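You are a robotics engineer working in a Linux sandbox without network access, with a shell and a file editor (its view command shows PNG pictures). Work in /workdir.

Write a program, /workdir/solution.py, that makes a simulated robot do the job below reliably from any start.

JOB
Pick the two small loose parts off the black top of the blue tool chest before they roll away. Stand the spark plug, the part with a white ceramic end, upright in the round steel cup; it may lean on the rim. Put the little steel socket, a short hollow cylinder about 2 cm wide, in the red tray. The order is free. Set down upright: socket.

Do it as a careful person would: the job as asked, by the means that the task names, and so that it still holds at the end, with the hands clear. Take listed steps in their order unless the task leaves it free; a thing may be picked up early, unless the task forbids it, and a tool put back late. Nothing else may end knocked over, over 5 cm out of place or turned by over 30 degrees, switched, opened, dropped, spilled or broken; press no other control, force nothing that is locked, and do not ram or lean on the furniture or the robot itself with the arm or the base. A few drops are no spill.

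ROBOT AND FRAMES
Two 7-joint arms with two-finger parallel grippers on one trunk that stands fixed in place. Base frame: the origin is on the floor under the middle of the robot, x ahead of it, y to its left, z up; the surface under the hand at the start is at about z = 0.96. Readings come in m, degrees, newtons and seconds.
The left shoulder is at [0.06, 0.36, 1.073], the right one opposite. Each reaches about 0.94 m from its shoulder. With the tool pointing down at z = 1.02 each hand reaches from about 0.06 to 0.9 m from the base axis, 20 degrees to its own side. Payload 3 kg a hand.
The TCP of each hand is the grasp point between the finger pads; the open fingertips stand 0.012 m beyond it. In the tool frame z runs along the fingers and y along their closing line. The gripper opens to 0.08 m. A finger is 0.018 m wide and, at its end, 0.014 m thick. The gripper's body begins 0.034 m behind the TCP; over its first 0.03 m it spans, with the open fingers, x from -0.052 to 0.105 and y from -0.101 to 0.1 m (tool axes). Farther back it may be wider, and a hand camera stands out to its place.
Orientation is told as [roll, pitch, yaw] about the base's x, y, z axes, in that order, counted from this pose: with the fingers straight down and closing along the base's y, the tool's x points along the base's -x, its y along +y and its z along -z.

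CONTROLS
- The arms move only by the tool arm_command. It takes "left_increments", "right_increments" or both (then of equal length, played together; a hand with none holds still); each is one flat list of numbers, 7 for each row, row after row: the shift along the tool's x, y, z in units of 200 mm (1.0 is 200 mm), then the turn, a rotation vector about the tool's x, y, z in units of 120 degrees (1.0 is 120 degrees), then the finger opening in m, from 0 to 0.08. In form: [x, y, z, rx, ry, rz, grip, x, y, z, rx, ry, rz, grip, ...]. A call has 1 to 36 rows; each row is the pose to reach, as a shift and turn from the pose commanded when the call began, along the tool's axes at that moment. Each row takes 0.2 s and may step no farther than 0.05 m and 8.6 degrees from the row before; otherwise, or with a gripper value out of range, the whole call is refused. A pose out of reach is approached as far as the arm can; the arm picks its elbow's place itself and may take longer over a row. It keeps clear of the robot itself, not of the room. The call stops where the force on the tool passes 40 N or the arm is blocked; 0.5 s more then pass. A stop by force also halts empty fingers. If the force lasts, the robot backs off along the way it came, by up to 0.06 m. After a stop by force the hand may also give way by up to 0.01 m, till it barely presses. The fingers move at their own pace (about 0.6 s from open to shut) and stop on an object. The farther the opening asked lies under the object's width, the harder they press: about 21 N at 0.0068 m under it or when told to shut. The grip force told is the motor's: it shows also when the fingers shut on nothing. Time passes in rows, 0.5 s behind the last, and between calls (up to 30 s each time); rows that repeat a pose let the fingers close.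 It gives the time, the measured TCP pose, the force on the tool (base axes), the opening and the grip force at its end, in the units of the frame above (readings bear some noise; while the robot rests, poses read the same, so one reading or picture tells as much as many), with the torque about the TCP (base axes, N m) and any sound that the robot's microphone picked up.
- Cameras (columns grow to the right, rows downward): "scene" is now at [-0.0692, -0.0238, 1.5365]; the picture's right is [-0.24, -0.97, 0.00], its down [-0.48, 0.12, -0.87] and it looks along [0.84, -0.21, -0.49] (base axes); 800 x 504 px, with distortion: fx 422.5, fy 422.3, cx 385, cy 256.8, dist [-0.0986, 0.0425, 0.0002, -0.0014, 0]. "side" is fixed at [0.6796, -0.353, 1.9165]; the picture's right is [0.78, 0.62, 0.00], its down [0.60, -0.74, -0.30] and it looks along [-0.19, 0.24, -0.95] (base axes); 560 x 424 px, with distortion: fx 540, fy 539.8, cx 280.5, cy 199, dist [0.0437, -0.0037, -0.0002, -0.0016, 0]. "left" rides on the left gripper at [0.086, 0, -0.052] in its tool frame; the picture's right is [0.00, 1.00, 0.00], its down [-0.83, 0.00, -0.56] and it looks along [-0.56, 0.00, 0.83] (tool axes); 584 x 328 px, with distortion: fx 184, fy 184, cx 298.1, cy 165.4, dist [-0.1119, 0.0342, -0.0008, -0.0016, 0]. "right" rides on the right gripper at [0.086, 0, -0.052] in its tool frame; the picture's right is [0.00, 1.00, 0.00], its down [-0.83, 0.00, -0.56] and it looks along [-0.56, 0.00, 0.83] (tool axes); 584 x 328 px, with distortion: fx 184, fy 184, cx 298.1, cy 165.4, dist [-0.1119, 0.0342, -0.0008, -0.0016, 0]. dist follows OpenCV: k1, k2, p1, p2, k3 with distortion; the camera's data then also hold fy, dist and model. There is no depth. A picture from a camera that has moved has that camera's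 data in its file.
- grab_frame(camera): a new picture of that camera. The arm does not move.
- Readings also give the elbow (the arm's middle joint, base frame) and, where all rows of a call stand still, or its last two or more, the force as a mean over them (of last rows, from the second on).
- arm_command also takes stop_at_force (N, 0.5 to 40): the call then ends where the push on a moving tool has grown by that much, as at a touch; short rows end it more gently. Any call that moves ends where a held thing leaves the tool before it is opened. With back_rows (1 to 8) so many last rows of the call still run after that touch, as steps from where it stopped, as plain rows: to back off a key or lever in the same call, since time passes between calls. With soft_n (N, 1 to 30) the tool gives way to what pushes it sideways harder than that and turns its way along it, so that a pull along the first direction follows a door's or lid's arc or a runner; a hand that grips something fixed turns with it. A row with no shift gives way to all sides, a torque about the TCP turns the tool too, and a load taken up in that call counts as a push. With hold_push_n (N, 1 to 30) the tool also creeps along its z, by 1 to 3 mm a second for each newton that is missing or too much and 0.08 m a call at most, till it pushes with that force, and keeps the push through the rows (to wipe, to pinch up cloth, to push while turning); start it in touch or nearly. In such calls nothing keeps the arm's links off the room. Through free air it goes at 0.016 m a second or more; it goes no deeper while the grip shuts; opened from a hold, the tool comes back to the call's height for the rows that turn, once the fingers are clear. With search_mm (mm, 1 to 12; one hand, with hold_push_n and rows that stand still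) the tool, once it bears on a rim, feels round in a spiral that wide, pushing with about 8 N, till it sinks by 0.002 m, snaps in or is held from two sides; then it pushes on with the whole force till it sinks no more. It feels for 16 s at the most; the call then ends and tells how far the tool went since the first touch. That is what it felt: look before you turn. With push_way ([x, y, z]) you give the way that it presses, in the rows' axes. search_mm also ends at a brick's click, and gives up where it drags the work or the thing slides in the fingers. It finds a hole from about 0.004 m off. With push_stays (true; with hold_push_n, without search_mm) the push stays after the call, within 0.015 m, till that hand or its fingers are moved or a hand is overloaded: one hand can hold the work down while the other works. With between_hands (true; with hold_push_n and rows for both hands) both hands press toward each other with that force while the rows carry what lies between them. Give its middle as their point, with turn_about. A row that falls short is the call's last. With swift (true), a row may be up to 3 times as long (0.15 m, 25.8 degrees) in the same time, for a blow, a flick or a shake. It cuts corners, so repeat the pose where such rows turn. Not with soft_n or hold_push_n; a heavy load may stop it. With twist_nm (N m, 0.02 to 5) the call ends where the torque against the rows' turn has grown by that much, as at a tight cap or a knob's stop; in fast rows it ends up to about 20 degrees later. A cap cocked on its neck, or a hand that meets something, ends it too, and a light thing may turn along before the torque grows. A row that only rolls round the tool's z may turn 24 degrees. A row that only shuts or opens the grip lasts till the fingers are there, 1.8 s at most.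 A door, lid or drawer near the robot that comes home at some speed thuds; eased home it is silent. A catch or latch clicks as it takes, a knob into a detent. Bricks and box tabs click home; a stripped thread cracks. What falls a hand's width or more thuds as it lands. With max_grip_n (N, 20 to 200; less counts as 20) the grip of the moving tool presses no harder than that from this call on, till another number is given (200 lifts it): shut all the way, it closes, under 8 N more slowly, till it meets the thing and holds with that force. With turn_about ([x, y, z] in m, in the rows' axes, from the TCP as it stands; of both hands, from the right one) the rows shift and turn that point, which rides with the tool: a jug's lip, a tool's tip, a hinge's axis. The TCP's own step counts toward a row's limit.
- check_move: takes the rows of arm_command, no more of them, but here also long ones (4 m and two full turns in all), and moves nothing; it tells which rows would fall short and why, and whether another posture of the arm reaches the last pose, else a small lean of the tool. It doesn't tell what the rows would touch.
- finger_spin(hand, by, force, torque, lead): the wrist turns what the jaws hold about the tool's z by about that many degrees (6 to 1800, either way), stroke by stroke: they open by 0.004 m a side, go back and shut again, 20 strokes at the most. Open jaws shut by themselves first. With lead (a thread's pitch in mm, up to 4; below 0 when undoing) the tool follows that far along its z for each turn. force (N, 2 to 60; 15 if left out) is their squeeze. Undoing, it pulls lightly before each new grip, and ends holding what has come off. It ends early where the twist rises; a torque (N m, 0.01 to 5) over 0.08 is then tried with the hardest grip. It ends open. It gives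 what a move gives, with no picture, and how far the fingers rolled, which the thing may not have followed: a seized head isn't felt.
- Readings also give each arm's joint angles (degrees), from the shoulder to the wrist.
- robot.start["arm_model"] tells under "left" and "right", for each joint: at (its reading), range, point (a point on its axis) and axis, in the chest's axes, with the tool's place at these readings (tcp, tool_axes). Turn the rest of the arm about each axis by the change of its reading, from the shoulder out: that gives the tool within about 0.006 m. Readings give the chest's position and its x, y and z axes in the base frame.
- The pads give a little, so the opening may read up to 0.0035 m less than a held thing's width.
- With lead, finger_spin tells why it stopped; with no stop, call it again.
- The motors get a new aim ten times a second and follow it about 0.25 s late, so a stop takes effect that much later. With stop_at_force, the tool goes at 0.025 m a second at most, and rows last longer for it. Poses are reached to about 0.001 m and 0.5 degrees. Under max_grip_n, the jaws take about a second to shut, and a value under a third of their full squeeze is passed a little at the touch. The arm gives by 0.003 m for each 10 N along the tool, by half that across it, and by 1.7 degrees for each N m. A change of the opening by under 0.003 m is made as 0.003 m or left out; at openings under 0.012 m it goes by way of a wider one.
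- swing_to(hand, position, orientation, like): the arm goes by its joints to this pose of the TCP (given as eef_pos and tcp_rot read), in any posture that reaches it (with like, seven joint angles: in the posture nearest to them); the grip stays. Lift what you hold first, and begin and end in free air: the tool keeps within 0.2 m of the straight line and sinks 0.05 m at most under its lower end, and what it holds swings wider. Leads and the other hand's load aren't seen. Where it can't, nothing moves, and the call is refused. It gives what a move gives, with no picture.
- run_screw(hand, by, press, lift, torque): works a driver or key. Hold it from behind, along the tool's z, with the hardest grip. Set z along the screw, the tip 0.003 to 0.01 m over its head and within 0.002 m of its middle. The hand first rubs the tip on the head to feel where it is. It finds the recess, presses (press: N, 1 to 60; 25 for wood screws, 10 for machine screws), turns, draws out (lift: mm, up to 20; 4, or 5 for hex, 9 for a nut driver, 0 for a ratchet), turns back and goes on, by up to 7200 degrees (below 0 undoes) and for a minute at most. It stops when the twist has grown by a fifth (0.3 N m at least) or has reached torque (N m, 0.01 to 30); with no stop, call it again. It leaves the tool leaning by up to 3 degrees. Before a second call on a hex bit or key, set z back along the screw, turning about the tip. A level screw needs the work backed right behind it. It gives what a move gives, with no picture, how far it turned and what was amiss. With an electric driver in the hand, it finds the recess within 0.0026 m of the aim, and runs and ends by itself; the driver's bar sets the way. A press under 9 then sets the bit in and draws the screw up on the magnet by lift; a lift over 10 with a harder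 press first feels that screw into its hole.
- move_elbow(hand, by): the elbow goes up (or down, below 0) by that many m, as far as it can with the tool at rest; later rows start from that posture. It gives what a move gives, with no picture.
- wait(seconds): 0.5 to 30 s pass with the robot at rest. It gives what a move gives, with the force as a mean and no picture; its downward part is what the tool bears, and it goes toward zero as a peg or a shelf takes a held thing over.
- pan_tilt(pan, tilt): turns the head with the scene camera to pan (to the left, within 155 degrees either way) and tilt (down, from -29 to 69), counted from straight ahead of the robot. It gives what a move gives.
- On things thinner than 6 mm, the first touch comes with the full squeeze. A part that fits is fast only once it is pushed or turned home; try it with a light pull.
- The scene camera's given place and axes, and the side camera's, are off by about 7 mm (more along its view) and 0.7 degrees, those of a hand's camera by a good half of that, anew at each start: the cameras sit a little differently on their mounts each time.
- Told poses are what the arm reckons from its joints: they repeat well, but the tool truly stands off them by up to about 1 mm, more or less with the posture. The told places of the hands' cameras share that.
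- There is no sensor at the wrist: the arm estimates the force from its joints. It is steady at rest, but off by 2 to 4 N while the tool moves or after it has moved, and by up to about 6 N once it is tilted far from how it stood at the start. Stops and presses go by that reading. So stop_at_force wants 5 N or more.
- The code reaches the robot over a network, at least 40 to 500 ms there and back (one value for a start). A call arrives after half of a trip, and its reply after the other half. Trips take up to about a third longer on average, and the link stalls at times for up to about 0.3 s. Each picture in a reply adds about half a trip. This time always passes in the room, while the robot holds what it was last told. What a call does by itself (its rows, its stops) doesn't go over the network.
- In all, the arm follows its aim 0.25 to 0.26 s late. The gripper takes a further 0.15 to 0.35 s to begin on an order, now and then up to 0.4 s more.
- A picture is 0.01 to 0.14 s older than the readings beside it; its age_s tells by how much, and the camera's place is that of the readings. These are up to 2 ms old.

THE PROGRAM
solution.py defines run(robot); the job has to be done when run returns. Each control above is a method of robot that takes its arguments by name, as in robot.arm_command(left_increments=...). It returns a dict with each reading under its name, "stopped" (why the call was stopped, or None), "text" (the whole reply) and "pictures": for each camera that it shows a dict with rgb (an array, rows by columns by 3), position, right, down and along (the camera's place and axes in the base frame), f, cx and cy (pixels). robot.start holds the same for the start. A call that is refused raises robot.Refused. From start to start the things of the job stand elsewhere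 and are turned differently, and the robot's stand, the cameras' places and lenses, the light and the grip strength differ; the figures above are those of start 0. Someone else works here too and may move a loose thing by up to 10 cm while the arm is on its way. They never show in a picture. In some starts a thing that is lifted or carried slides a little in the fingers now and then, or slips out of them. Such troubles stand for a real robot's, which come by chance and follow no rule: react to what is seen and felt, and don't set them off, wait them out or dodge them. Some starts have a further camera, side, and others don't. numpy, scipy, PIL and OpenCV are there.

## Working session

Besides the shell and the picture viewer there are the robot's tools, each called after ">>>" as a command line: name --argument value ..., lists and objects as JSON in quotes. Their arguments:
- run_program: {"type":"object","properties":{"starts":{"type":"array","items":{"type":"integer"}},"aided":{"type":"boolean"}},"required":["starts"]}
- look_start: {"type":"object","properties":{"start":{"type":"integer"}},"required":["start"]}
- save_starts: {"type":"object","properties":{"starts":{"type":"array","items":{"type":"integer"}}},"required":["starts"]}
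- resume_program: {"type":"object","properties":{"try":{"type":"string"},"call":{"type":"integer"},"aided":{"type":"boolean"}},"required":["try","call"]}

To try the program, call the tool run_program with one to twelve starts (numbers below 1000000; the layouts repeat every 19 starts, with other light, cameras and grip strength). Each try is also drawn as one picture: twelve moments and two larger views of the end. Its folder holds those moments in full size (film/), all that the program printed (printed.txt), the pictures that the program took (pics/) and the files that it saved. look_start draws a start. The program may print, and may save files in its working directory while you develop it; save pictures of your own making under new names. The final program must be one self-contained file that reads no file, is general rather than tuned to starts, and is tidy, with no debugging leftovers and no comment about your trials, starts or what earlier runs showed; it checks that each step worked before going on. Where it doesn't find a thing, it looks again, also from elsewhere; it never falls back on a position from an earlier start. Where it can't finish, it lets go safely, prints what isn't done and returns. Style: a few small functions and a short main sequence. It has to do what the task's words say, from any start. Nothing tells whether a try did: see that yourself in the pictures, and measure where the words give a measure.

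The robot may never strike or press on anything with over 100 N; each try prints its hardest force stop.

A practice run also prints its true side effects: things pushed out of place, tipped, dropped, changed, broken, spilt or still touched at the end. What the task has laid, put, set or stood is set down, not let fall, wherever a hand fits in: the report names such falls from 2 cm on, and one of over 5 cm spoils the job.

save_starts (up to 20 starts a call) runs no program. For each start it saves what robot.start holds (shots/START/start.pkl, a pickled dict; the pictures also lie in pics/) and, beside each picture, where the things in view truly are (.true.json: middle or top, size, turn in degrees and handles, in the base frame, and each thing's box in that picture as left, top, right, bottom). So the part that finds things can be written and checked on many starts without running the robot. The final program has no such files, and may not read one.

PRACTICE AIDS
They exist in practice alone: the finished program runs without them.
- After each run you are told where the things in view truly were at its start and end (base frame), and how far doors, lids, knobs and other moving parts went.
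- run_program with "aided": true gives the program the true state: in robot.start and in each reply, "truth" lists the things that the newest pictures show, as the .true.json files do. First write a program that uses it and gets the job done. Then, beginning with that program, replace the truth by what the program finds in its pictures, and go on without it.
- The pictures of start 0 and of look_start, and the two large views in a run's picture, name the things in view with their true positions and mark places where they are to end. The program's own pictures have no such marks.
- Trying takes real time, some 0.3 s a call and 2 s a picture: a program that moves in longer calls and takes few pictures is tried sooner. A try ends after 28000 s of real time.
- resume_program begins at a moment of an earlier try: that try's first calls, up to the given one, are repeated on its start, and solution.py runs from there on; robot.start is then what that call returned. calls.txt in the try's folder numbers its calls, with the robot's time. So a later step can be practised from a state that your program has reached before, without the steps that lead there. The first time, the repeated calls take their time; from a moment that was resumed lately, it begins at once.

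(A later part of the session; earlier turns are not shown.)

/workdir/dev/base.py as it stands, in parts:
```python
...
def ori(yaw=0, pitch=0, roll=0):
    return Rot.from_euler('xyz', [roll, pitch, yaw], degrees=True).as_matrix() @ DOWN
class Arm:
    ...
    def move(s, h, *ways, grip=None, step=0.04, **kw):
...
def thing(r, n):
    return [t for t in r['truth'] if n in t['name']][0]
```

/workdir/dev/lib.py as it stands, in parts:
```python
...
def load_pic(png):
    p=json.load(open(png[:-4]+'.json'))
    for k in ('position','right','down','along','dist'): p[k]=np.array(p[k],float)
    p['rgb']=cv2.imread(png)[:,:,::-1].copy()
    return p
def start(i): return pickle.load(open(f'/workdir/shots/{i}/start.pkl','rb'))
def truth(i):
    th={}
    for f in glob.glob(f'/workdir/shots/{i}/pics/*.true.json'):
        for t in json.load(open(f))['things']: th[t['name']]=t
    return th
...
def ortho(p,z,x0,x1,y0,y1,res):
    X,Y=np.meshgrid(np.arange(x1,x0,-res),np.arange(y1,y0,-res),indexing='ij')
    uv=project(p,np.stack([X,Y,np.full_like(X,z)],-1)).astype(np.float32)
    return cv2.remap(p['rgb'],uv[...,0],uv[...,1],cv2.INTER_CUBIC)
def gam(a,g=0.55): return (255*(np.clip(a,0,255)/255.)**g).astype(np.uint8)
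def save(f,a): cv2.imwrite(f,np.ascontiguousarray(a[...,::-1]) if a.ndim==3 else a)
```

>>> run_program --starts '[4]' --aided true

```text
start 4: the program ran to its end; ended at 18 s after 11 calls; force stops 0; side effects: none; picture: runs/002_start4/film.png
truly, at the start (base frame, m): spark plug middle [0.669, -0.3, 0.969], turned 90.0 degrees; steel cup middle [0.619, -0.182, 0.99], turned 55.0 degrees; three-eighths drive socket middle [0.509, -0.241, 0.974], turned 39.0 degrees; red tray middle [0.646, 0.145, 0.971], turned -144.0 degrees; sanding block middle [0.808, -0.07, 0.971], turned 90.0 degrees; top tool chest drawer middle [0.569, -0.1, 0.872], slid to 0.0 (shut 0.0, open 0.375)
truly, at the end (base frame, m): spark plug middle [0.669, -0.3, 0.969], turned 90.0 degrees; steel cup middle [0.619, -0.182, 0.99], turned 55.0 degrees; three-eighths drive socket middle [0.509, -0.241, 0.974], turned 39.0 degrees; red tray middle [0.646, 0.145, 0.971], turned -144.0 degrees; sanding block middle [0.808, -0.07, 0.971], turned 90.0 degrees; top tool chest drawer middle [0.569, -0.1, 0.872], slid to 0.0 (shut 0.0, open 0.375); cam bearing cap middle [0.43, 0.63, 0.891], turned 75.0 degrees; cam bearing cap middle [0.485, 0.63, 0.891], turned 89.0 degrees; second tool chest drawer middle [0.569, -0.1, 0.779], slid to 0.0 (shut 0.0, open 0.375); cam bearing cap middle [0.54, 0.63, 0.891], turned 103.0 degrees; cam bearing cap middle [0.595, 0.63, 0.891], turned 87.0 degrees; cam bearing cap middle [0.43, 0.715, 0.891], turned 82.0 degrees
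truly, parts that move: top tool chest drawer slides from 0 (shut) to 375 (open) mm: 0 at the start, 0 to 0 on the way, 0 at the end; second tool chest drawer slides from 0 (shut) to 375 (open) mm: 0 at the start, 0 to 0 on the way, 0 at the end; third tool chest drawer slides from 0 (shut) to 375 (open) mm: 0 at the start, 0 to 0 on the way, 0 at the end
-0.3, 0.969], 'size': [0.019, 0.019, 0.082], 'yaw': 90.0, 'tilt': 90, 'foot_top_z': [0.957, 0.981]}, {'name': 'steel cup', 'centre': [0.619, -0.182, 0.99], 'size': [0.072, 0.07, 0.06], 'yaw': 55.0, 'tilt': 0, 'foot_top_z': [0.96, 1.02]}, {'name': 'three-eighths drive socket', 'centre': [0.509, -0.241, 0.974], 'size': [0.019, 0.018, 0.028], 'yaw': 39.0, 'tilt': 0, 'foot_top_z': [0.96, 0.988]}, {'name': 'red tray', 'centre': [0.646, 0.145, 0.971], 'size': [0.13, 0.105, 0.022], 'yaw': -144.0, 'tilt': 0, 'foot_top_z': [0.96, 0.982]}, {'name': 'sanding block', 'centre': [0.808, -0.07, 0.971], 'size': [0.085, 0.055, 0.022], 'yaw': 90.0, 'tilt': 0, 'foot_top_z': [0.96, 0.982]}, {'name': 'top tool chest drawer', 'centre': [0.569, -0.1, 0.872], 'handles': [[0.406, -0.1, 0.912]], 'moves': 'slides', 'axis': [-1.0, 0.0, 0.0], 'now': 0.0, 'shut_open': [0.0, 0.375]}, {'name': 'cam bearing cap', 'centre': [0.43, 0.63, 0.891], 'size': [0.06, 0.016, 0.022], 'yaw': 75.0, 'tilt': 0, 'foot_top_z': [0.88, 0.902]}, {'name': 'cam bearing cap', 'centre': [0.485, 0.63, 0.891], 'size': [0.06, 0.016, 0.022], 'yaw': 89.0, 'tilt': 0, 'foot_top_z': [0.88, 0.902]}, {'name': 'second tool chest drawer', 'centre': [0.569, -0.1, 0.779], 'handles': [[0.406, -0.1, 0.819]], 'moves': 'slides', 'axis': [-1.0, 0.0, 0.0], 'now': 0.0, 'shut_open': [0.0, 0.375]}, {'name': 'cam bearing cap', 'centre': [0.54, 0.63, 0.891], 'size': [0.06, 0.016, 0.022], 'yaw': 103.0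, 'tilt': 0, 'foot_top_z': [0.88, 0.902]}, {'name': 'cam bearing cap', 'centre': [0.595, 0.63, 0.891], 'size': [0.06, 0.016, 0.022], 'yaw': 87.0, 'tilt': 0, 'foot_top_z': [0.88, 0.902]}, {'name': 'cam bearing cap', 'centre': [0.43, 0.715, 0.891], 'size': [0.06, 0.016, 0.022], 'yaw': 82.0, 'tilt': 0, 'foot_top_z': [0.88, 0.902]}]}
t: 18.3
left_eef_pos: [0.4203, 0.45, 1.2503]
left_tcp_rot: [0.0, 0.1, -0.1]
left_wrist_force: [0.4, 0.2, 0.2]
left_wrist_torque: [-0.06, 0.13, -0.02]
left_finger_gap: 0.08
left_grip_force: 0.1
left_joint angles: [12.5, -35.3, -18.6, 123.8, -10.6, 90.1, -2.9]
left_elbow: [-0.0499, 0.411, 1.376]
right_eef_pos: [0.6398, 0.1258, 1.1215]
right_tcp_rot: [0.2, 1.4, -0.2]
right_wrist_force: [-0.7, 0.8, 0.1]
right_wrist_torque: [-0.17, -0.13, 0.13]
right_finger_gap: 0.08
right_grip_force: 0.0
right_joint angles: [36.4, 55.5, 11.7, 25.3, -8.6, 100.6, 41.9]
right_elbow: [0.296, -0.1648, 1.1852]
chest position: [0.0001, 0.0, 1.0728]
chest axes: [[1.0, 0.0, 0.0], [0.0, 1.0, 0.0], [0.0, 0.0, 1.0]]
head pan, tilt: [-8.1, 40.0]
[]
```

```bash
cd /workdir; ls runs/002_start4 runs/002_start4/*/; cut -c1-330 runs/002_start4/printed.txt | grep -v '^\(left_\|right_\|chest\|head\)'; cat runs/002_start4/calls.txt | cut -c1-200
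```

```text
runs/002_start4:
calls.txt
film
film.png
pics
printed.txt
solution.py

runs/002_start4/film/:
00_0s.png
01_0s.png
02_5s.png
03_5s.png
04_5s.png
05_10s.png
06_10s.png
07_17s.png
08_17s.png
09_17s.png
10_18s.png
11_18s.png

runs/002_start4/pics/:
000_left.json
000_left.png
000_right.json
000_right.png
000_scene.json
000_scene.png
000_side.json
000_side.png
012_right.json
012_right.png
t 2.8 left [0.4199, 0.4499, 1.2504] [-0.2, 0.0, -0.1] F [-0.6, -0.4, -0.1] gap 0.08 0.1 q [12.6, -35.4, -18.7, 123.9, -10.5, 90.1, -3.0] elb [-0.0509, 0.4122, 1.3758] None []
t: 2.8
left joints allow a turn about the tool's z of: [270.0, -210.0]
['stopped', 'text', 't', 'left_eef_pos', 'left_tcp_rot', 'left_wrist_force', 'left_wrist_torque', 'left_finger_gap', 'left_grip_force', 'left_joint angles', 'left_elbow', 'right_eef_pos', 'right_tcp_rot', 'right_wrist_force', 'right_wrist_torque', 'right_finger_gap', 'right_grip_force', 'right_joint angles', 'right_elbow', "left
t 5.1 right [0.6688, -0.3009, 1.1202] [0.0, 0.1, 0.1] F [-1.4, 2.3, 1.1] gap 0.08 0.1 q [2.7, 9.6, 3.0, 98.9, -0.5, 71.7, 5.8] elb [0.1941, -0.3491, 1.3711] None []
t 6.3 right [0.6688, -0.2997, 1.04] [0.0, 0.0, 0.1] F [0.1, 1.1, -0.5] gap 0.08 0.1 q [2.9, 12.5, 3.0, 106.9, -0.8, 60.6, 6.1] elb [0.209, -0.348, 1.3639] None []
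t 8.3 right [0.6191, -0.182, 1.1197] [-0.1, -0.2, -0.5] F [-0.1, 0.4, -0.1] gap 0.08 0.0 q [9.7, 4.9, 8.3, 105.1, -1.0, 69.9, 18.8] elb [0.1649, -0.33, 1.3808] None []
t 10.5 right [0.5102, -0.2411, 1.1198] [-0.1, 0.1, 0.1] F [1.1, 1.0, 0.2] gap 0.08 0.0 q [8.1, -16.1, 6.2, 128.8, 1.7, 67.4, 13.3] elb [0.0501, -0.353, 1.3989] None []
t 12.3 right [0.5087, -0.2409, 1.0406] [-0.1, 0.0, 0.1] F [-0.3, 2.1, 0.8] gap 0.08 0.1 q [8.1, -12.2, 6.6, 137.0, 1.6, 55.3, 13.5] elb [0.072, -0.349, 1.3991] None []
t 13.7 right [0.5079, -0.242, 1.1496] [0.2, 24.9, 0.2] F [-0.7, 2.6, -1.4] gap 0.08 0.0 q [7.5, -1.3, 4.7, 105.9, 5.4, 99.7, 11.8] elb [0.1341, -0.3441, 1.3911] None []
t 16.8 right [0.6397, 0.1262, 1.121] [0.2, 1.4, -0.3] F [-0.4, 0.8, 0.0] gap 0.08 0.1 q [36.5, 55.6, 11.7, 25.2, -8.7, 100.5, 41.9] elb [0.2959, -0.1639, 1.1852] None []
taken
['stopped', 'text', 'taken', 'truth', 'pictures']
right hand would fall short: row 1 (row 1: the arm is stretched; short by 0.299 m and 0.0 degrees; no clear posture reaches the last pose from here)
{'stopped': None, 'text': 'right hand would fall short: row 1 (row 1: the arm is stretched; short by 0.299 m and 0.0 degrees; no clear posture reaches the last pose from here)', 'right hand would fall short': 'row 1 (row 1: the arm is stretched; short by 0.299 m and 0.0 degrees; no clear posture reaches the last pose from here)'
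t: 18.3
[]
1 2.8 s arm_command
2 5.1 s arm_command
3 6.3 s arm_command
4 8.3 s arm_command
5 10.5 s arm_command
6 12.3 s arm_command
7 13.7 s arm_command
8 16.8 s arm_command
9 16.9 s grab_frame
10 17.1 s check_move
11 18.3 s pan_tilt
```

View /workdir/runs/002_start4/film.png

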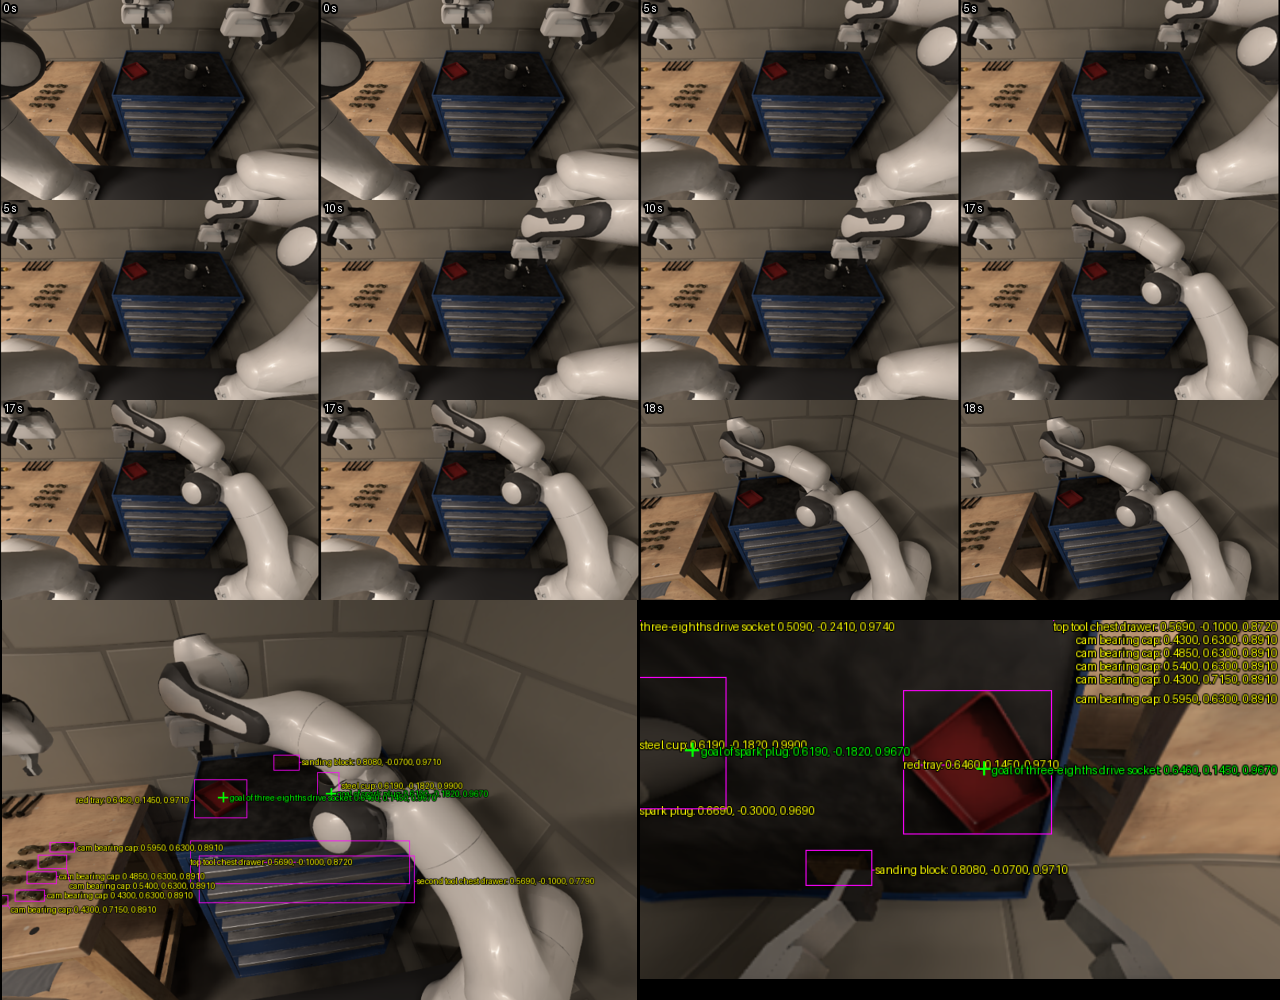

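```bash
cd /workdir; cat dev/base.py > solution.py; cat >> solution.py <<'E'
def run(robot):
    a = Arm(robot); s = robot.start
    def th(n):
        return np.array(thing(s, n)['centre'])
    plug, cup, sock, tray = (th(n) for n in ('plug', 'cup', 'socket', 'tray'))
    def at(c, z, dx=0): return [c[0] + dx, c[1], z]
    def g(h): robot.grab_frame(camera=h)
    a.move('left', ([.42, .45, 1.25], ori()))
    a.move('right', (at(plug, 1.12), ori())); g('right')
    a.move('right', (at(plug, 1.04), ori())); g('right')
    a.move('right', (at(plug, 1.12), ori()), (at(cup, 1.12, -.05 * (cup[0] > .78)), ori())); g('right')
    h = 'right'
    if sock[1] > -0.0:
        a.move('right', ([.42, -.36, 1.25], ori())); h = 'left'
    d = -.04 * (sock[0] > .72)
    a.move(h, (at(sock, 1.12, d), ori())); g(h)
    a.move(h, (at(sock, 1.06, d), ori())); g(h)
    a.move(h, (at(sock, 1.03, d), ori())); g(h)
E
cat > dev/sheet.py <<'E'
import sys; sys.path.insert(0,'/workdir/dev')
from lib import *
def sheet(files,cols,out='/workdir/dev/z.png',g=0.6,scale=1.0,label=True):
    ims=[]
    for f in files:
        a=gam(cv2.imread(f)[:,:,::-1],g) if isinstance(f,str) else f
        if scale!=1: a=cv2.resize(a,None,fx=scale,fy=scale,interpolation=cv2.INTER_AREA if scale<1 else cv2.INTER_CUBIC)
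        a=np.ascontiguousarray(a)
        if label and isinstance(f,str): cv2.putText(a,f.replace('runs/','').replace('pics/',''),(3,12),0,0.4,(255,255,0))
        ims.append(a)
    h=max(a.shape[0] for a in ims); w=max(a.shape[1] for a in ims)
    W=np.zeros((h*((len(ims)+cols-1)//cols),w*cols,3),np.uint8)
    for k,a in enumerate(ims): W[k//cols*h:k//cols*h+a.shape[0],k%cols*w:k%cols*w+a.shape[1]]=a
    save(out,W)
if __name__=='__main__':
    sheet(sys.argv[3:],int(sys.argv[1]),scale=float(sys.argv[2]))
E
```

```text
(no output)
```

>>> run_program --starts '[0,2,7,10]' --aided true

```text
start 0: the program ran to its end; ended at 16 s after 13 calls; force stops 0; side effects: none; picture: runs/003_start0/film.png
truly, at the start (base frame, m): spark plug middle [0.619, -0.35, 0.969], turned 90.0 degrees; steel cup middle [0.749, -0.225, 0.99], turned 73.0 degrees; three-eighths drive socket middle [0.408, -0.209, 0.974], turned -17.0 degrees; red tray middle [0.603, 0.116, 0.971], turned 169.0 degrees
truly, at the end (base frame, m): spark plug middle [0.619, -0.35, 0.969], turned 90.0 degrees; steel cup middle [0.749, -0.225, 0.99], turned 73.0 degrees; three-eighths drive socket middle [0.408, -0.209, 0.974], turned -17.0 degrees; red tray middle [0.603, 0.116, 0.971], turned 169.0 degrees; top tool chest drawer middle [0.519, -0.15, 0.872], slid to 0.0 (shut 0.0, open 0.375); second tool chest drawer middle [0.519, -0.15, 0.779], slid to 0.0 (shut 0.0, open 0.375); sanding block middle [0.758, -0.12, 0.971], turned 90.0 degrees; third tool chest drawer middle [0.519, -0.15, 0.685], slid to 0.0 (shut 0.0, open 0.375); cam bearing cap middle [0.435, 0.58, 0.891], turned 89.0 degrees; cam bearing cap middle [0.38, 0.58, 0.891], turned 75.0 degrees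; cam bearing cap middle [0.49, 0.58, 0.891], turned 103.0 degrees; cam bearing cap middle [0.545, 0.58, 0.891], turned 87.0 degrees; cam bearing cap middle [0.435, 0.665, 0.891], turned 96.0 degrees; cam bearing cap middle [0.38, 0.665, 0.891], turned 82.0 degrees; cam bearing cap middle [0.49, 0.665, 0.891], turned 80.0 degrees; cam bearing cap middle [0.545, 0.665, 0.891], turned 94.0 degrees
truly, parts that move: top tool chest drawer slides from 0 (shut) to 375 (open) mm: 0 at the start, 0 to 0 on the way, 0 at the end; second tool chest drawer slides from 0 (shut) to 375 (open) mm: 0 at the start, 0 to 0 on the way, 0 at the end; third tool chest drawer slides from 0 (shut) to 375 (open) mm: 0 at the start, 0 to 0 on the way, 0 at the end
t 3.6 left [0.4204, 0.4497, 1.2497] [0.0, 0.0, 0.0] F [0.6, -4.2, 0.4] gap 0.0801 0.1 q [14.7, -35.7, -20.0, 123.9, -11.5, 90.2, -1.8] elb [-0.0499, 0.418, 1.3749] None []
t 5.4 right [0.619, -0.3505, 1.1203] [-0.1, 0.1, 0.1] F [1.1, -0.2, -0.1] gap 0.0801 0.2 q [-0.4, 0.3, 1.4, 110.8, -0.1, 69.1, 1.0] elb [0.1438, -0.3591, 1.3888] None []
t 7.0 right [0.6196, -0.3501, 1.0392] [0.0, 0.1, 0.1] F [0.3, 2.6, 0.0] gap 0.0801 0.0 q [-0.3, 3.8, 1.4, 118.6, -0.1, 57.6, 1.1] elb [0.1632, -0.359, 1.3831] None []
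t 10.2 right [0.7488, -0.2262, 1.1218] [0.0, -0.3, 0.0] F [0.5, 0.4, 0.0] gap 0.0801 0.1 q [7.1, 27.8, 5.4, 72.3, -2.6, 79.7, 12.3] elb [0.2771, -0.3251, 1.3141] None []
t 13.6 right [0.408, -0.2066, 1.12] [0.1, -0.2, -0.1] F [0.4, -0.4, 1.6] gap 0.0801 0.0 q [12.2, -32.4, 10.0, 142.5, 5.7, 69.4, 18.7] elb [-0.041, -0.3671, 1.383] None []
t 15.1 right [0.4083, -0.2091, 1.0597] [-0.2, 0.4, -0.1] F [0.4, 0.3, 1.0] gap 0.0801 0.1 q [12.1, -29.3, 10.7, 149.0, 5.9, 60.5, 18.6] elb [-0.0251, -0.3629, 1.388] None []
t 16.1 right [0.4074, -0.2085, 1.0297] [0.1, -0.2, -0.1] F [0.0, 1.3, 2.4] gap 0.0801 0.1 q [12.3, -27.5, 11.1, 152.4, 6.3, 54.6, 18.5] elb [-0.016, -0.3601, 1.3908] None []

start 2: the program ran to its end; ended at 17 s after 13 calls; force stops 0; side effects: none; picture: runs/003_start2/film.png
truly, at the start (base frame, m): spark plug middle [0.669, -0.3, 0.969], turned 90.0 degrees; steel cup middle [0.696, -0.161, 0.99], turned 164.0 degrees; three-eighths drive socket middle [0.815, -0.164, 0.974], turned 168.0 degrees; red tray middle [0.566, 0.127, 0.971], turned -5.0 degrees; top tool chest drawer middle [0.569, -0.1, 0.872], slid to 0.0 (shut 0.0, open 0.375)
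truly, at the end (base frame, m): spark plug middle [0.669, -0.3, 0.969], turned 90.0 degrees; steel cup middle [0.696, -0.161, 0.99], turned 164.0 degrees; three-eighths drive socket middle [0.815, -0.164, 0.974], turned 168.0 degrees; red tray middle [0.566, 0.127, 0.971], turned -5.0 degrees; sanding block middle [0.808, -0.07, 0.971], turned 90.0 degrees; top tool chest drawer middle [0.569, -0.1, 0.872], slid to 0.0 (shut 0.0, open 0.375); second tool chest drawer middle [0.569, -0.1, 0.779], slid to 0.0 (shut 0.0, open 0.375); cam bearing cap middle [0.43, 0.63, 0.891], turned 75.0 degrees; third tool chest drawer middle [0.569, -0.1, 0.685], slid to 0.0 (shut 0.0, open 0.375); cam bearing cap middle [0.485, 0.63, 0.891], turned 89.0 degrees; cam bearing cap middle [0.54, 0.63, 0.891], turned 103.0 degrees; cam bearing cap middle [0.595, 0.63, 0.891], turned 87.0 degrees; cam bearing cap middle [0.43, 0.715, 0.891], turned 82.0 degrees
truly, parts that move: top tool chest drawer slides from 0 (shut) to 375 (open) mm: 0 at the start, 0 to 0 on the way, 0 at the end; second tool chest drawer slides from 0 (shut) to 375 (open) mm: 0 at the start, 0 to 0 on the way, 0 at the end; third tool chest drawer slides from 0 (shut) to 375 (open) mm: 0 at the start, 0 to 0 on the way, 0 at the end
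t 3.5 left [0.4205, 0.4496, 1.25] [0.0, 0.0, 0.0] F [-0.5, -0.2, 0.2] gap 0.0799 0.0 q [12.2, -35.2, -18.3, 123.9, -10.5, 90.0, -2.9] elb [-0.05, 0.4101, 1.3761] None []
t 5.4 right [0.6694, -0.2999, 1.1199] [0.0, 0.1, 0.0] F [-1.1, 2.3, 0.5] gap 0.0799 0.0 q [2.4, 9.6, 3.5, 99.0, -0.6, 71.5, 6.0] elb [0.194, -0.349, 1.371] None []
t 7.1 right [0.6682, -0.3002, 1.0402] [0.0, 0.0, 0.0] F [0.3, 1.8, 1.6] gap 0.0799 0.1 q [2.4, 12.5, 3.5, 107.0, -0.9, 60.6, 6.2] elb [0.208, -0.3489, 1.364] None []
t 9.6 right [0.6958, -0.1606, 1.1201] [-0.2, 0.0, 0.0] F [-2.3, 1.1, 0.2] gap 0.0799 0.1 q [11.0, 20.3, 7.9, 84.0, -3.0, 76.0, 19.2] elb [0.241, -0.313, 1.3409] None []
t 12.1 right [0.7756, -0.1644, 1.1202] [0.0, 0.0, 0.0] F [-0.1, 0.8, -1.0] gap 0.0799 0.1 q [11.6, 40.2, 6.8, 52.4, -4.4, 87.6, 16.9] elb [0.3189, -0.297, 1.2611] None []
t 14.6 right [0.7746, -0.164, 1.06] [0.0, 0.0, 0.0] F [-0.7, 0.3, 1.0] gap 0.0799 0.1 q [11.0, 38.4, 6.7, 64.4, -4.3, 77.5, 17.2] elb [0.3139, -0.3011, 1.2701] None []
t 16.2 right [0.7751, -0.1637, 1.0296] [0.0, 0.0, 0.0] F [0.0, 0.9, -0.7] gap 0.0799 0.1 q [11.0, 38.9, 6.6, 68.0, -4.4, 73.4, 17.4] elb [0.316, -0.3011, 1.268] None []

start 7: the program ran to its end; ended at 14 s after 13 calls; force stops 1, the hardest at 40 N; side effects: oil cup is still touched; picture: runs/003_start7/film.png
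truly, at the start (base frame, m): spark plug middle [0.669, -0.35, 0.969], turned 90.0 degrees; steel cup middle [0.648, -0.22, 0.99], turned 90.0 degrees; three-eighths drive socket middle [0.64, -0.288, 0.974], turned 5.0 degrees; red tray middle [0.589, -0.042, 0.971], turned -86.0 degrees; sanding block middle [0.808, -0.12, 0.971], turned 90.0 degrees; top tool chest drawer middle [0.569, -0.15, 0.872], slid to 0.0 (shut 0.0, open 0.375)
truly, at the end (base frame, m): spark plug middle [0.669, -0.35, 0.969], turned 90.0 degrees; steel cup middle [0.648, -0.22, 0.99], turned 90.0 degrees; three-eighths drive socket middle [0.64, -0.288, 0.974], turned 5.0 degrees; red tray middle [0.589, -0.042, 0.971], turned -86.0 degrees; top tool chest drawer middle [0.569, -0.15, 0.872], slid to 0.0 (shut 0.0, open 0.375); sanding block middle [0.808, -0.12, 0.971], turned 90.0 degrees; second tool chest drawer middle [0.569, -0.15, 0.779], slid to 0.0 (shut 0.0, open 0.375); third tool chest drawer middle [0.569, -0.15, 0.685], slid to 0.0 (shut 0.0, open 0.375); cam bearing cap middle [0.43, 0.58, 0.891], turned 75.0 degrees; cam bearing cap middle [0.485, 0.58, 0.891], turned 89.0 degrees; cam bearing cap middle [0.54, 0.58, 0.891], turned 103.0 degrees; cam bearing cap middle [0.43, 0.665, 0.891], turned 82.0 degrees; cam bearing cap middle [0.595, 0.58, 0.891], turned 87.0 degrees; cam bearing cap middle [0.485, 0.665, 0.891], turned 96.0 degrees; cam bearing cap middle [0.54, 0.665, 0.891], turned 80.0 degrees
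truly, parts that move: top tool chest drawer slides from 0 (shut) to 375 (open) mm: 0 at the start, 0 to 0 on the way, 0 at the end; second tool chest drawer slides from 0 (shut) to 375 (open) mm: 0 at the start, 0 to 0 on the way, 0 at the end; third tool chest drawer slides from 0 (shut) to 375 (open) mm: 0 at the start, 0 to 0 on the way, 0 at the end
t 2.8 left [0.4201, 0.45, 1.2494] [-0.2, -0.2, -0.1] F [-1.4, 0.1, 0.1] gap 0.08 0.0 q [13.9, -35.8, -19.6, 124.2, -11.1, 89.8, -2.3] elb [-0.052, 0.416, 1.3749] None []
t 5.5 right [0.6689, -0.3512, 1.1209] [-0.2, -0.2, -0.2] F [1.8, 1.2, -1.1] gap 0.08 0.0 q [-3.8, 8.8, 5.0, 99.9, -1.0, 71.1, 1.6] elb [0.19, -0.3611, 1.373] None []
t 7.5 right [0.6689, -0.3487, 1.0389] [0.2, 0.3, 0.2] F [2.4, 0.9, -0.6] gap 0.08 0.0 q [-3.6, 12.3, 4.9, 107.4, -1.0, 60.7, 1.5] elb [0.208, -0.362, 1.3641] None []
t 9.5 right [0.6475, -0.2196, 1.1206] [-0.1, -0.2, 0.1] F [2.1, 0.7, -0.5] gap 0.08 0.0 q [4.0, 8.2, 10.1, 100.9, -1.7, 70.9, 14.5] elb [0.184, -0.3372, 1.3742] None []
t 11.3 right [0.6406, -0.287, 1.1198] [0.0, -0.1, 0.1] F [2.1, -0.2, -1.3] gap 0.08 0.0 q [0.2, 4.7, 7.2, 105.5, -0.6, 69.7, 7.5] elb [0.1671, -0.349, 1.381] None []
t 13.1 right [0.6394, -0.2892, 1.0599] [0.0, 0.0, -0.2] F [2.1, 0.7, -0.3] gap 0.08 0.2 q [0.2, 6.8, 7.0, 111.7, -0.9, 61.6, 7.8] elb [0.179, -0.3498, 1.3769] None []
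t 14.2 right [0.6395, -0.2881, 1.0323] [0.2, 0.5, -0.2] F [2.1, 2.2, 0.2] gap 0.08 0.0 q [0.3, 8.6, 7.0, 113.5, -0.9, 58.4, 7.9] elb [0.1878, -0.349, 1.3731] stopped in row 1 (right hand): the force on the tool passed its limit at 40 N (the readings are from after the stop); the commanded pose is now the measured one []

start 10: the program ran to its end; ended at 11 s after 13 calls; force stops 0; side effects: none; picture: runs/003_start10/film.png
truly, at the start (base frame, m): spark plug middle [0.669, -0.3, 0.969], turned 90.0 degrees; steel cup middle [0.809, -0.188, 0.99], turned 107.0 degrees; three-eighths drive socket middle [0.709, -0.002, 0.974], turned -27.0 degrees; red tray middle [0.645, 0.148, 0.971], turned 109.0 degrees; sanding block middle [0.808, -0.07, 0.971], turned 90.0 degrees
truly, at the end (base frame, m): spark plug middle [0.669, -0.3, 0.969], turned 90.0 degrees; steel cup middle [0.809, -0.188, 0.99], turned 107.0 degrees; three-eighths drive socket middle [0.709, -0.002, 0.974], turned -27.0 degrees; red tray middle [0.645, 0.148, 0.971], turned 109.0 degrees; sanding block middle [0.808, -0.07, 0.971], turned 90.0 degrees; top tool chest drawer middle [0.569, -0.1, 0.872], slid to 0.0 (shut 0.0, open 0.375); second tool chest drawer middle [0.569, -0.1, 0.779], slid to 0.0 (shut 0.0, open 0.375); third tool chest drawer middle [0.569, -0.1, 0.685], slid to 0.0 (shut 0.0, open 0.375); cam bearing cap middle [0.43, 0.63, 0.891], turned 75.0 degrees; cam bearing cap middle [0.485, 0.63, 0.891], turned 89.0 degrees; cam bearing cap middle [0.54, 0.63, 0.891], turned 103.0 degrees; cam bearing cap middle [0.595, 0.63, 0.891], turned 87.0 degrees; cam bearing cap middle [0.43, 0.715, 0.891], turned 82.0 degrees
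truly, parts that move: top tool chest drawer slides from 0 (shut) to 375 (open) mm: 0 at the start, 0 to 0 on the way, 0 at the end; second tool chest drawer slides from 0 (shut) to 375 (open) mm: 0 at the start, 0 to 0 on the way, 0 at the end; third tool chest drawer slides from 0 (shut) to 375 (open) mm: 0 at the start, 0 to 0 on the way, 0 at the end
t 2.2 left [0.4199, 0.4499, 1.2496] [-0.1, -0.1, 0.0] F [1.8, -2.3, 1.3] gap 0.08 0.1 q [-2.5, -33.6, -8.3, 124.4, -4.4, 88.8, -9.4] elb [-0.047, 0.367, 1.381] None []
t 3.9 right [0.6686, -0.2999, 1.121] [0.0, 0.1, -0.1] F [-0.4, -1.4, 1.2] gap 0.08 0.1 q [2.5, 9.6, 3.3, 98.8, -0.6, 71.7, 6.1] elb [0.1942, -0.349, 1.3709] None []
t 5.1 right [0.669, -0.3002, 1.0394] [0.0, 0.0, -0.1] F [0.5, -0.6, 1.7] gap 0.08 0.0 q [2.6, 12.6, 3.2, 106.9, -0.8, 60.5, 6.2] elb [0.209, -0.349, 1.363] None []
t 7.2 right [0.7586, -0.188, 1.1211] [-0.1, 0.1, -0.1] F [-0.3, -1.6, 1.0] gap 0.08 0.1 q [10.1, 33.0, 5.8, 64.2, -3.3, 83.1, 15.4] elb [0.2959, -0.3099, 1.293] None []
t 8.8 right [0.7084, -0.0025, 1.1194] [-0.2, -0.1, 0.2] F [0.4, -1.4, 1.2] gap 0.08 0.1 q [24.2, 39.8, 8.5, 53.4, -5.7, 87.2, 30.9] elb [0.2971, -0.2401, 1.2632] None []
t 9.8 right [0.7089, -0.0007, 1.0603] [0.4, 0.1, -0.2] F [0.8, -0.4, 0.8] gap 0.08 0.0 q [23.4, 38.5, 8.6, 64.3, -5.1, 77.4, 31.4] elb [0.2939, -0.245, 1.269] None []
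t 10.7 right [0.7093, -0.0025, 1.0298] [-0.2, -0.2, 0.3] F [0.9, -0.7, -0.5] gap 0.08 0.0 q [23.3, 38.8, 8.3, 68.3, -5.7, 73.2, 31.2] elb [0.2948, -0.2451, 1.2678] None []
```

```bash
cd /workdir; python3 dev/sheet.py 3 0.9 $(for s in 0 2 7 10; do ls runs/003_start$s/pics/0[01][0-9]_right.png | grep -v 000_ | sed -n '2p;3p;5p'; done)
```

```text
(no output)
```

View /workdir/dev/z.png

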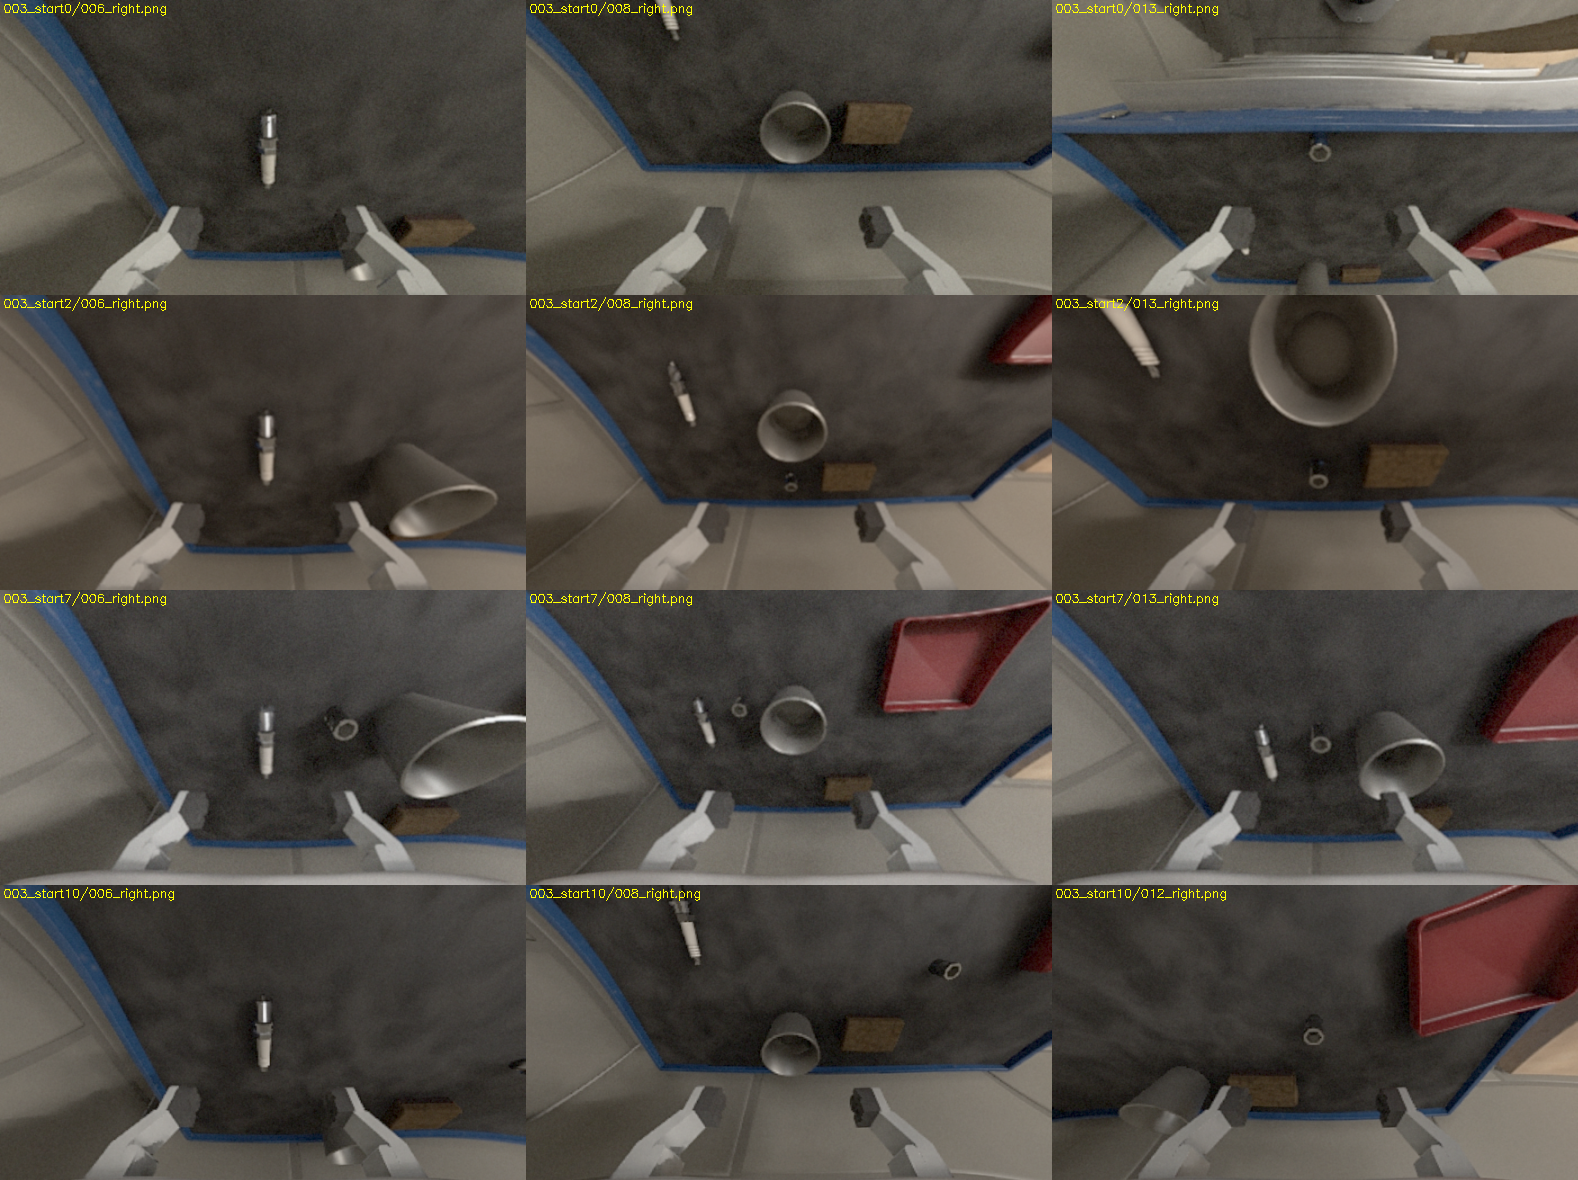

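```bash
cd /workdir; cat > dev/t.py <<'E'
import sys; sys.path.insert(0,'dev')
from lib import *; from sheet import sheet
def o(f,c,z,r,n=390,step=0.01):
    p=load_pic('runs/'+f); res=2*r/n
    a=gam(ortho(p,z,c[0]-r,c[0]+r,c[1]-r,c[1]+r,res))[:n,:n].copy()
    for k in np.arange(-r,r+1e-6,step):
        j=int(round((r-k)/res)); L=14 if abs(k)<1e-6 else 7
        cv2.line(a,(0,j),(L,j),(255,255,0)); cv2.line(a,(j,0),(j,L),(255,255,0)); cv2.circle(a,(n//2,j),1,(0,255,0)); cv2.circle(a,(j,n//2),1,(0,255,0))
    return a
ims=[o('003_start0/pics/006_right.png',(0.619,-0.35),0.969,0.05),o('003_start2/pics/006_right.png',(0.669,-0.3),0.969,0.05),o('003_start10/pics/008_right.png',(0.669,-0.3),0.969,0.05),o('003_start10/pics/006_right.png',(0.669,-0.3),0.969,0.05),
o('003_start2/pics/013_right.png',(0.696,-0.161),1.02,0.05),o('003_start2/pics/013_right.png',(0.696,-0.161),0.964,0.05),o('003_start7/pics/008_right.png',(0.648,-0.22),1.02,0.05),o('003_start7/pics/008_right.png',(0.648,-0.22),0.96,0.05),
o('003_start0/pics/014_right.png',(0.408,-0.209),0.988,0.02),o('003_start10/pics/014_right.png',(0.709,-0.002),0.988,0.02),o('003_start10/pics/012_right.png',(0.645,0.148),0.982,0.1),o('002_start4/pics/012_right.png',(0.646,0.145),0.982,0.1)]
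sheet(ims,4)
E
ls runs/003_start0/pics runs/003_start10/pics | grep right.png | tr '\n' ' '; python3 dev/t.py
```

```text
000_right.png 004_right.png 006_right.png 008_right.png 011_right.png 013_right.png 015_right.png 000_right.png 003_right.png 006_right.png 008_right.png 010_right.png 012_right.png 015_right.png Traceback (most recent call last):
  File "/workdir/dev/t.py", line 12, in <module>
    o('003_start0/pics/014_right.png',(0.408,-0.209),0.988,0.02),o('003_start10/pics/014_right.png',(0.709,-0.002),0.988,0.02),o('003_start10/pics/012_right.png',(0.645,0.148),0.982,0.1),o('002_start4/pics/012_right.png',(0.646,0.145),0.982,0.1)]
    ~^^^^^^^^^^^^^^^^^^^^^^^^^^^^^^^^^^^^^^^^^^^^^^^^^^^^^^^^^^^
  File "/workdir/dev/t.py", line 4, in o
    p=load_pic('runs/'+f); res=2*r/n
  File "/workdir/dev/lib.py", line 3, in load_pic
    p=json.load(open(png[:-4]+'.json'))
                ~~~~^^^^^^^^^^^^^^^^^^
FileNotFoundError: [Errno 2] No such file or directory: 'runs/003_start0/pics/014_right.json'
```

```bash
cd /workdir; sed -i 's/014_right/015_right/g' dev/t.py; python3 dev/t.py
```

```text
(no output)
```

View /workdir/dev/z.png

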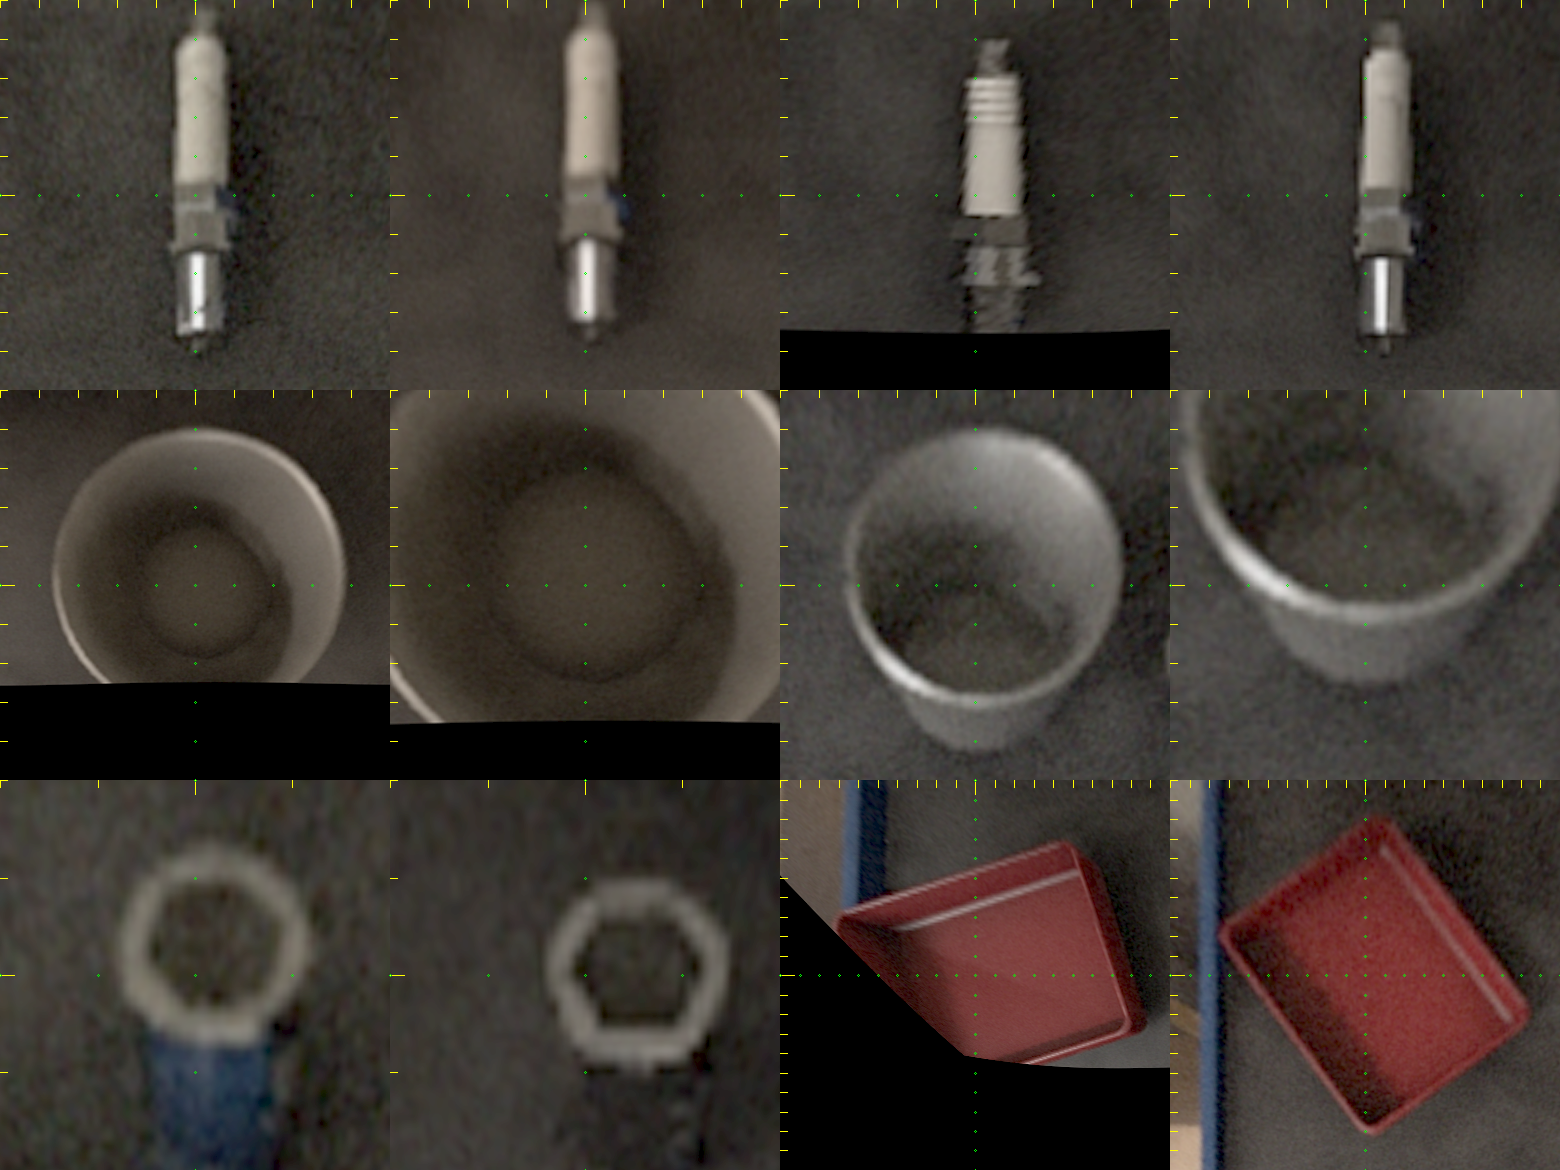

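```bash
cd /workdir
cat dev/base.py | sed "s/^            print(.*/            print(r['t'], r[h + '_eef_pos'], r[h + '_tcp_rot'], r[h + '_wrist_force'], r[h + '_joint angles'], r['stopped'], file=open('log.txt', 'a'))/" > dev/base2.py
cat dev/base2.py > solution.py; cat >> solution.py <<'E'
def run(robot):
    a = Arm(robot)
    a.move('left', ([.42, .45, 1.25], ori()))
    def probe(xy, yaw, pitch, roll, z0, g=.03):
        R = Rot.from_euler('z', yaw, degrees=True).as_matrix() @ ori(0, pitch, roll)
        a.move('right', ([*xy, 1.12], R), ([*xy, z0], R), grip=g)
        r = a.move('right', ([*xy, 0.955], R), step=0.01, stop_at_force=5)
        print(yaw, pitch, roll, 'z', round(r['right_eef_pos'][2] - .96, 4), r['right_tcp_rot'], r['right_wrist_force'], r['right_wrist_torque'], (r['stopped'] or '')[:150])
        robot.grab_frame(camera='scene')
        a.move('right', ([*xy, 1.12], R))
    probe((.58, -.15), 0, 0, 0, .99)
    probe((.58, -.15), 0, 30, 0, .99)
    probe((.56, -.15), 0, 45, 0, 1.0)
    probe((.54, -.15), 0, 60, 0, 1.02)
    probe((.62, -.15), 0, -20, 0, 1.0)
    probe((.62, -.15), 0, -35, 0, 1.02)
    probe((.62, -.15), 0, -55, 0, 1.05)
    probe((.58, -.1), 0, 0, 20, 1.0)
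    probe((.58, -.1), 0, 0, 35, 1.03)
E

```

```text
(no output)
```

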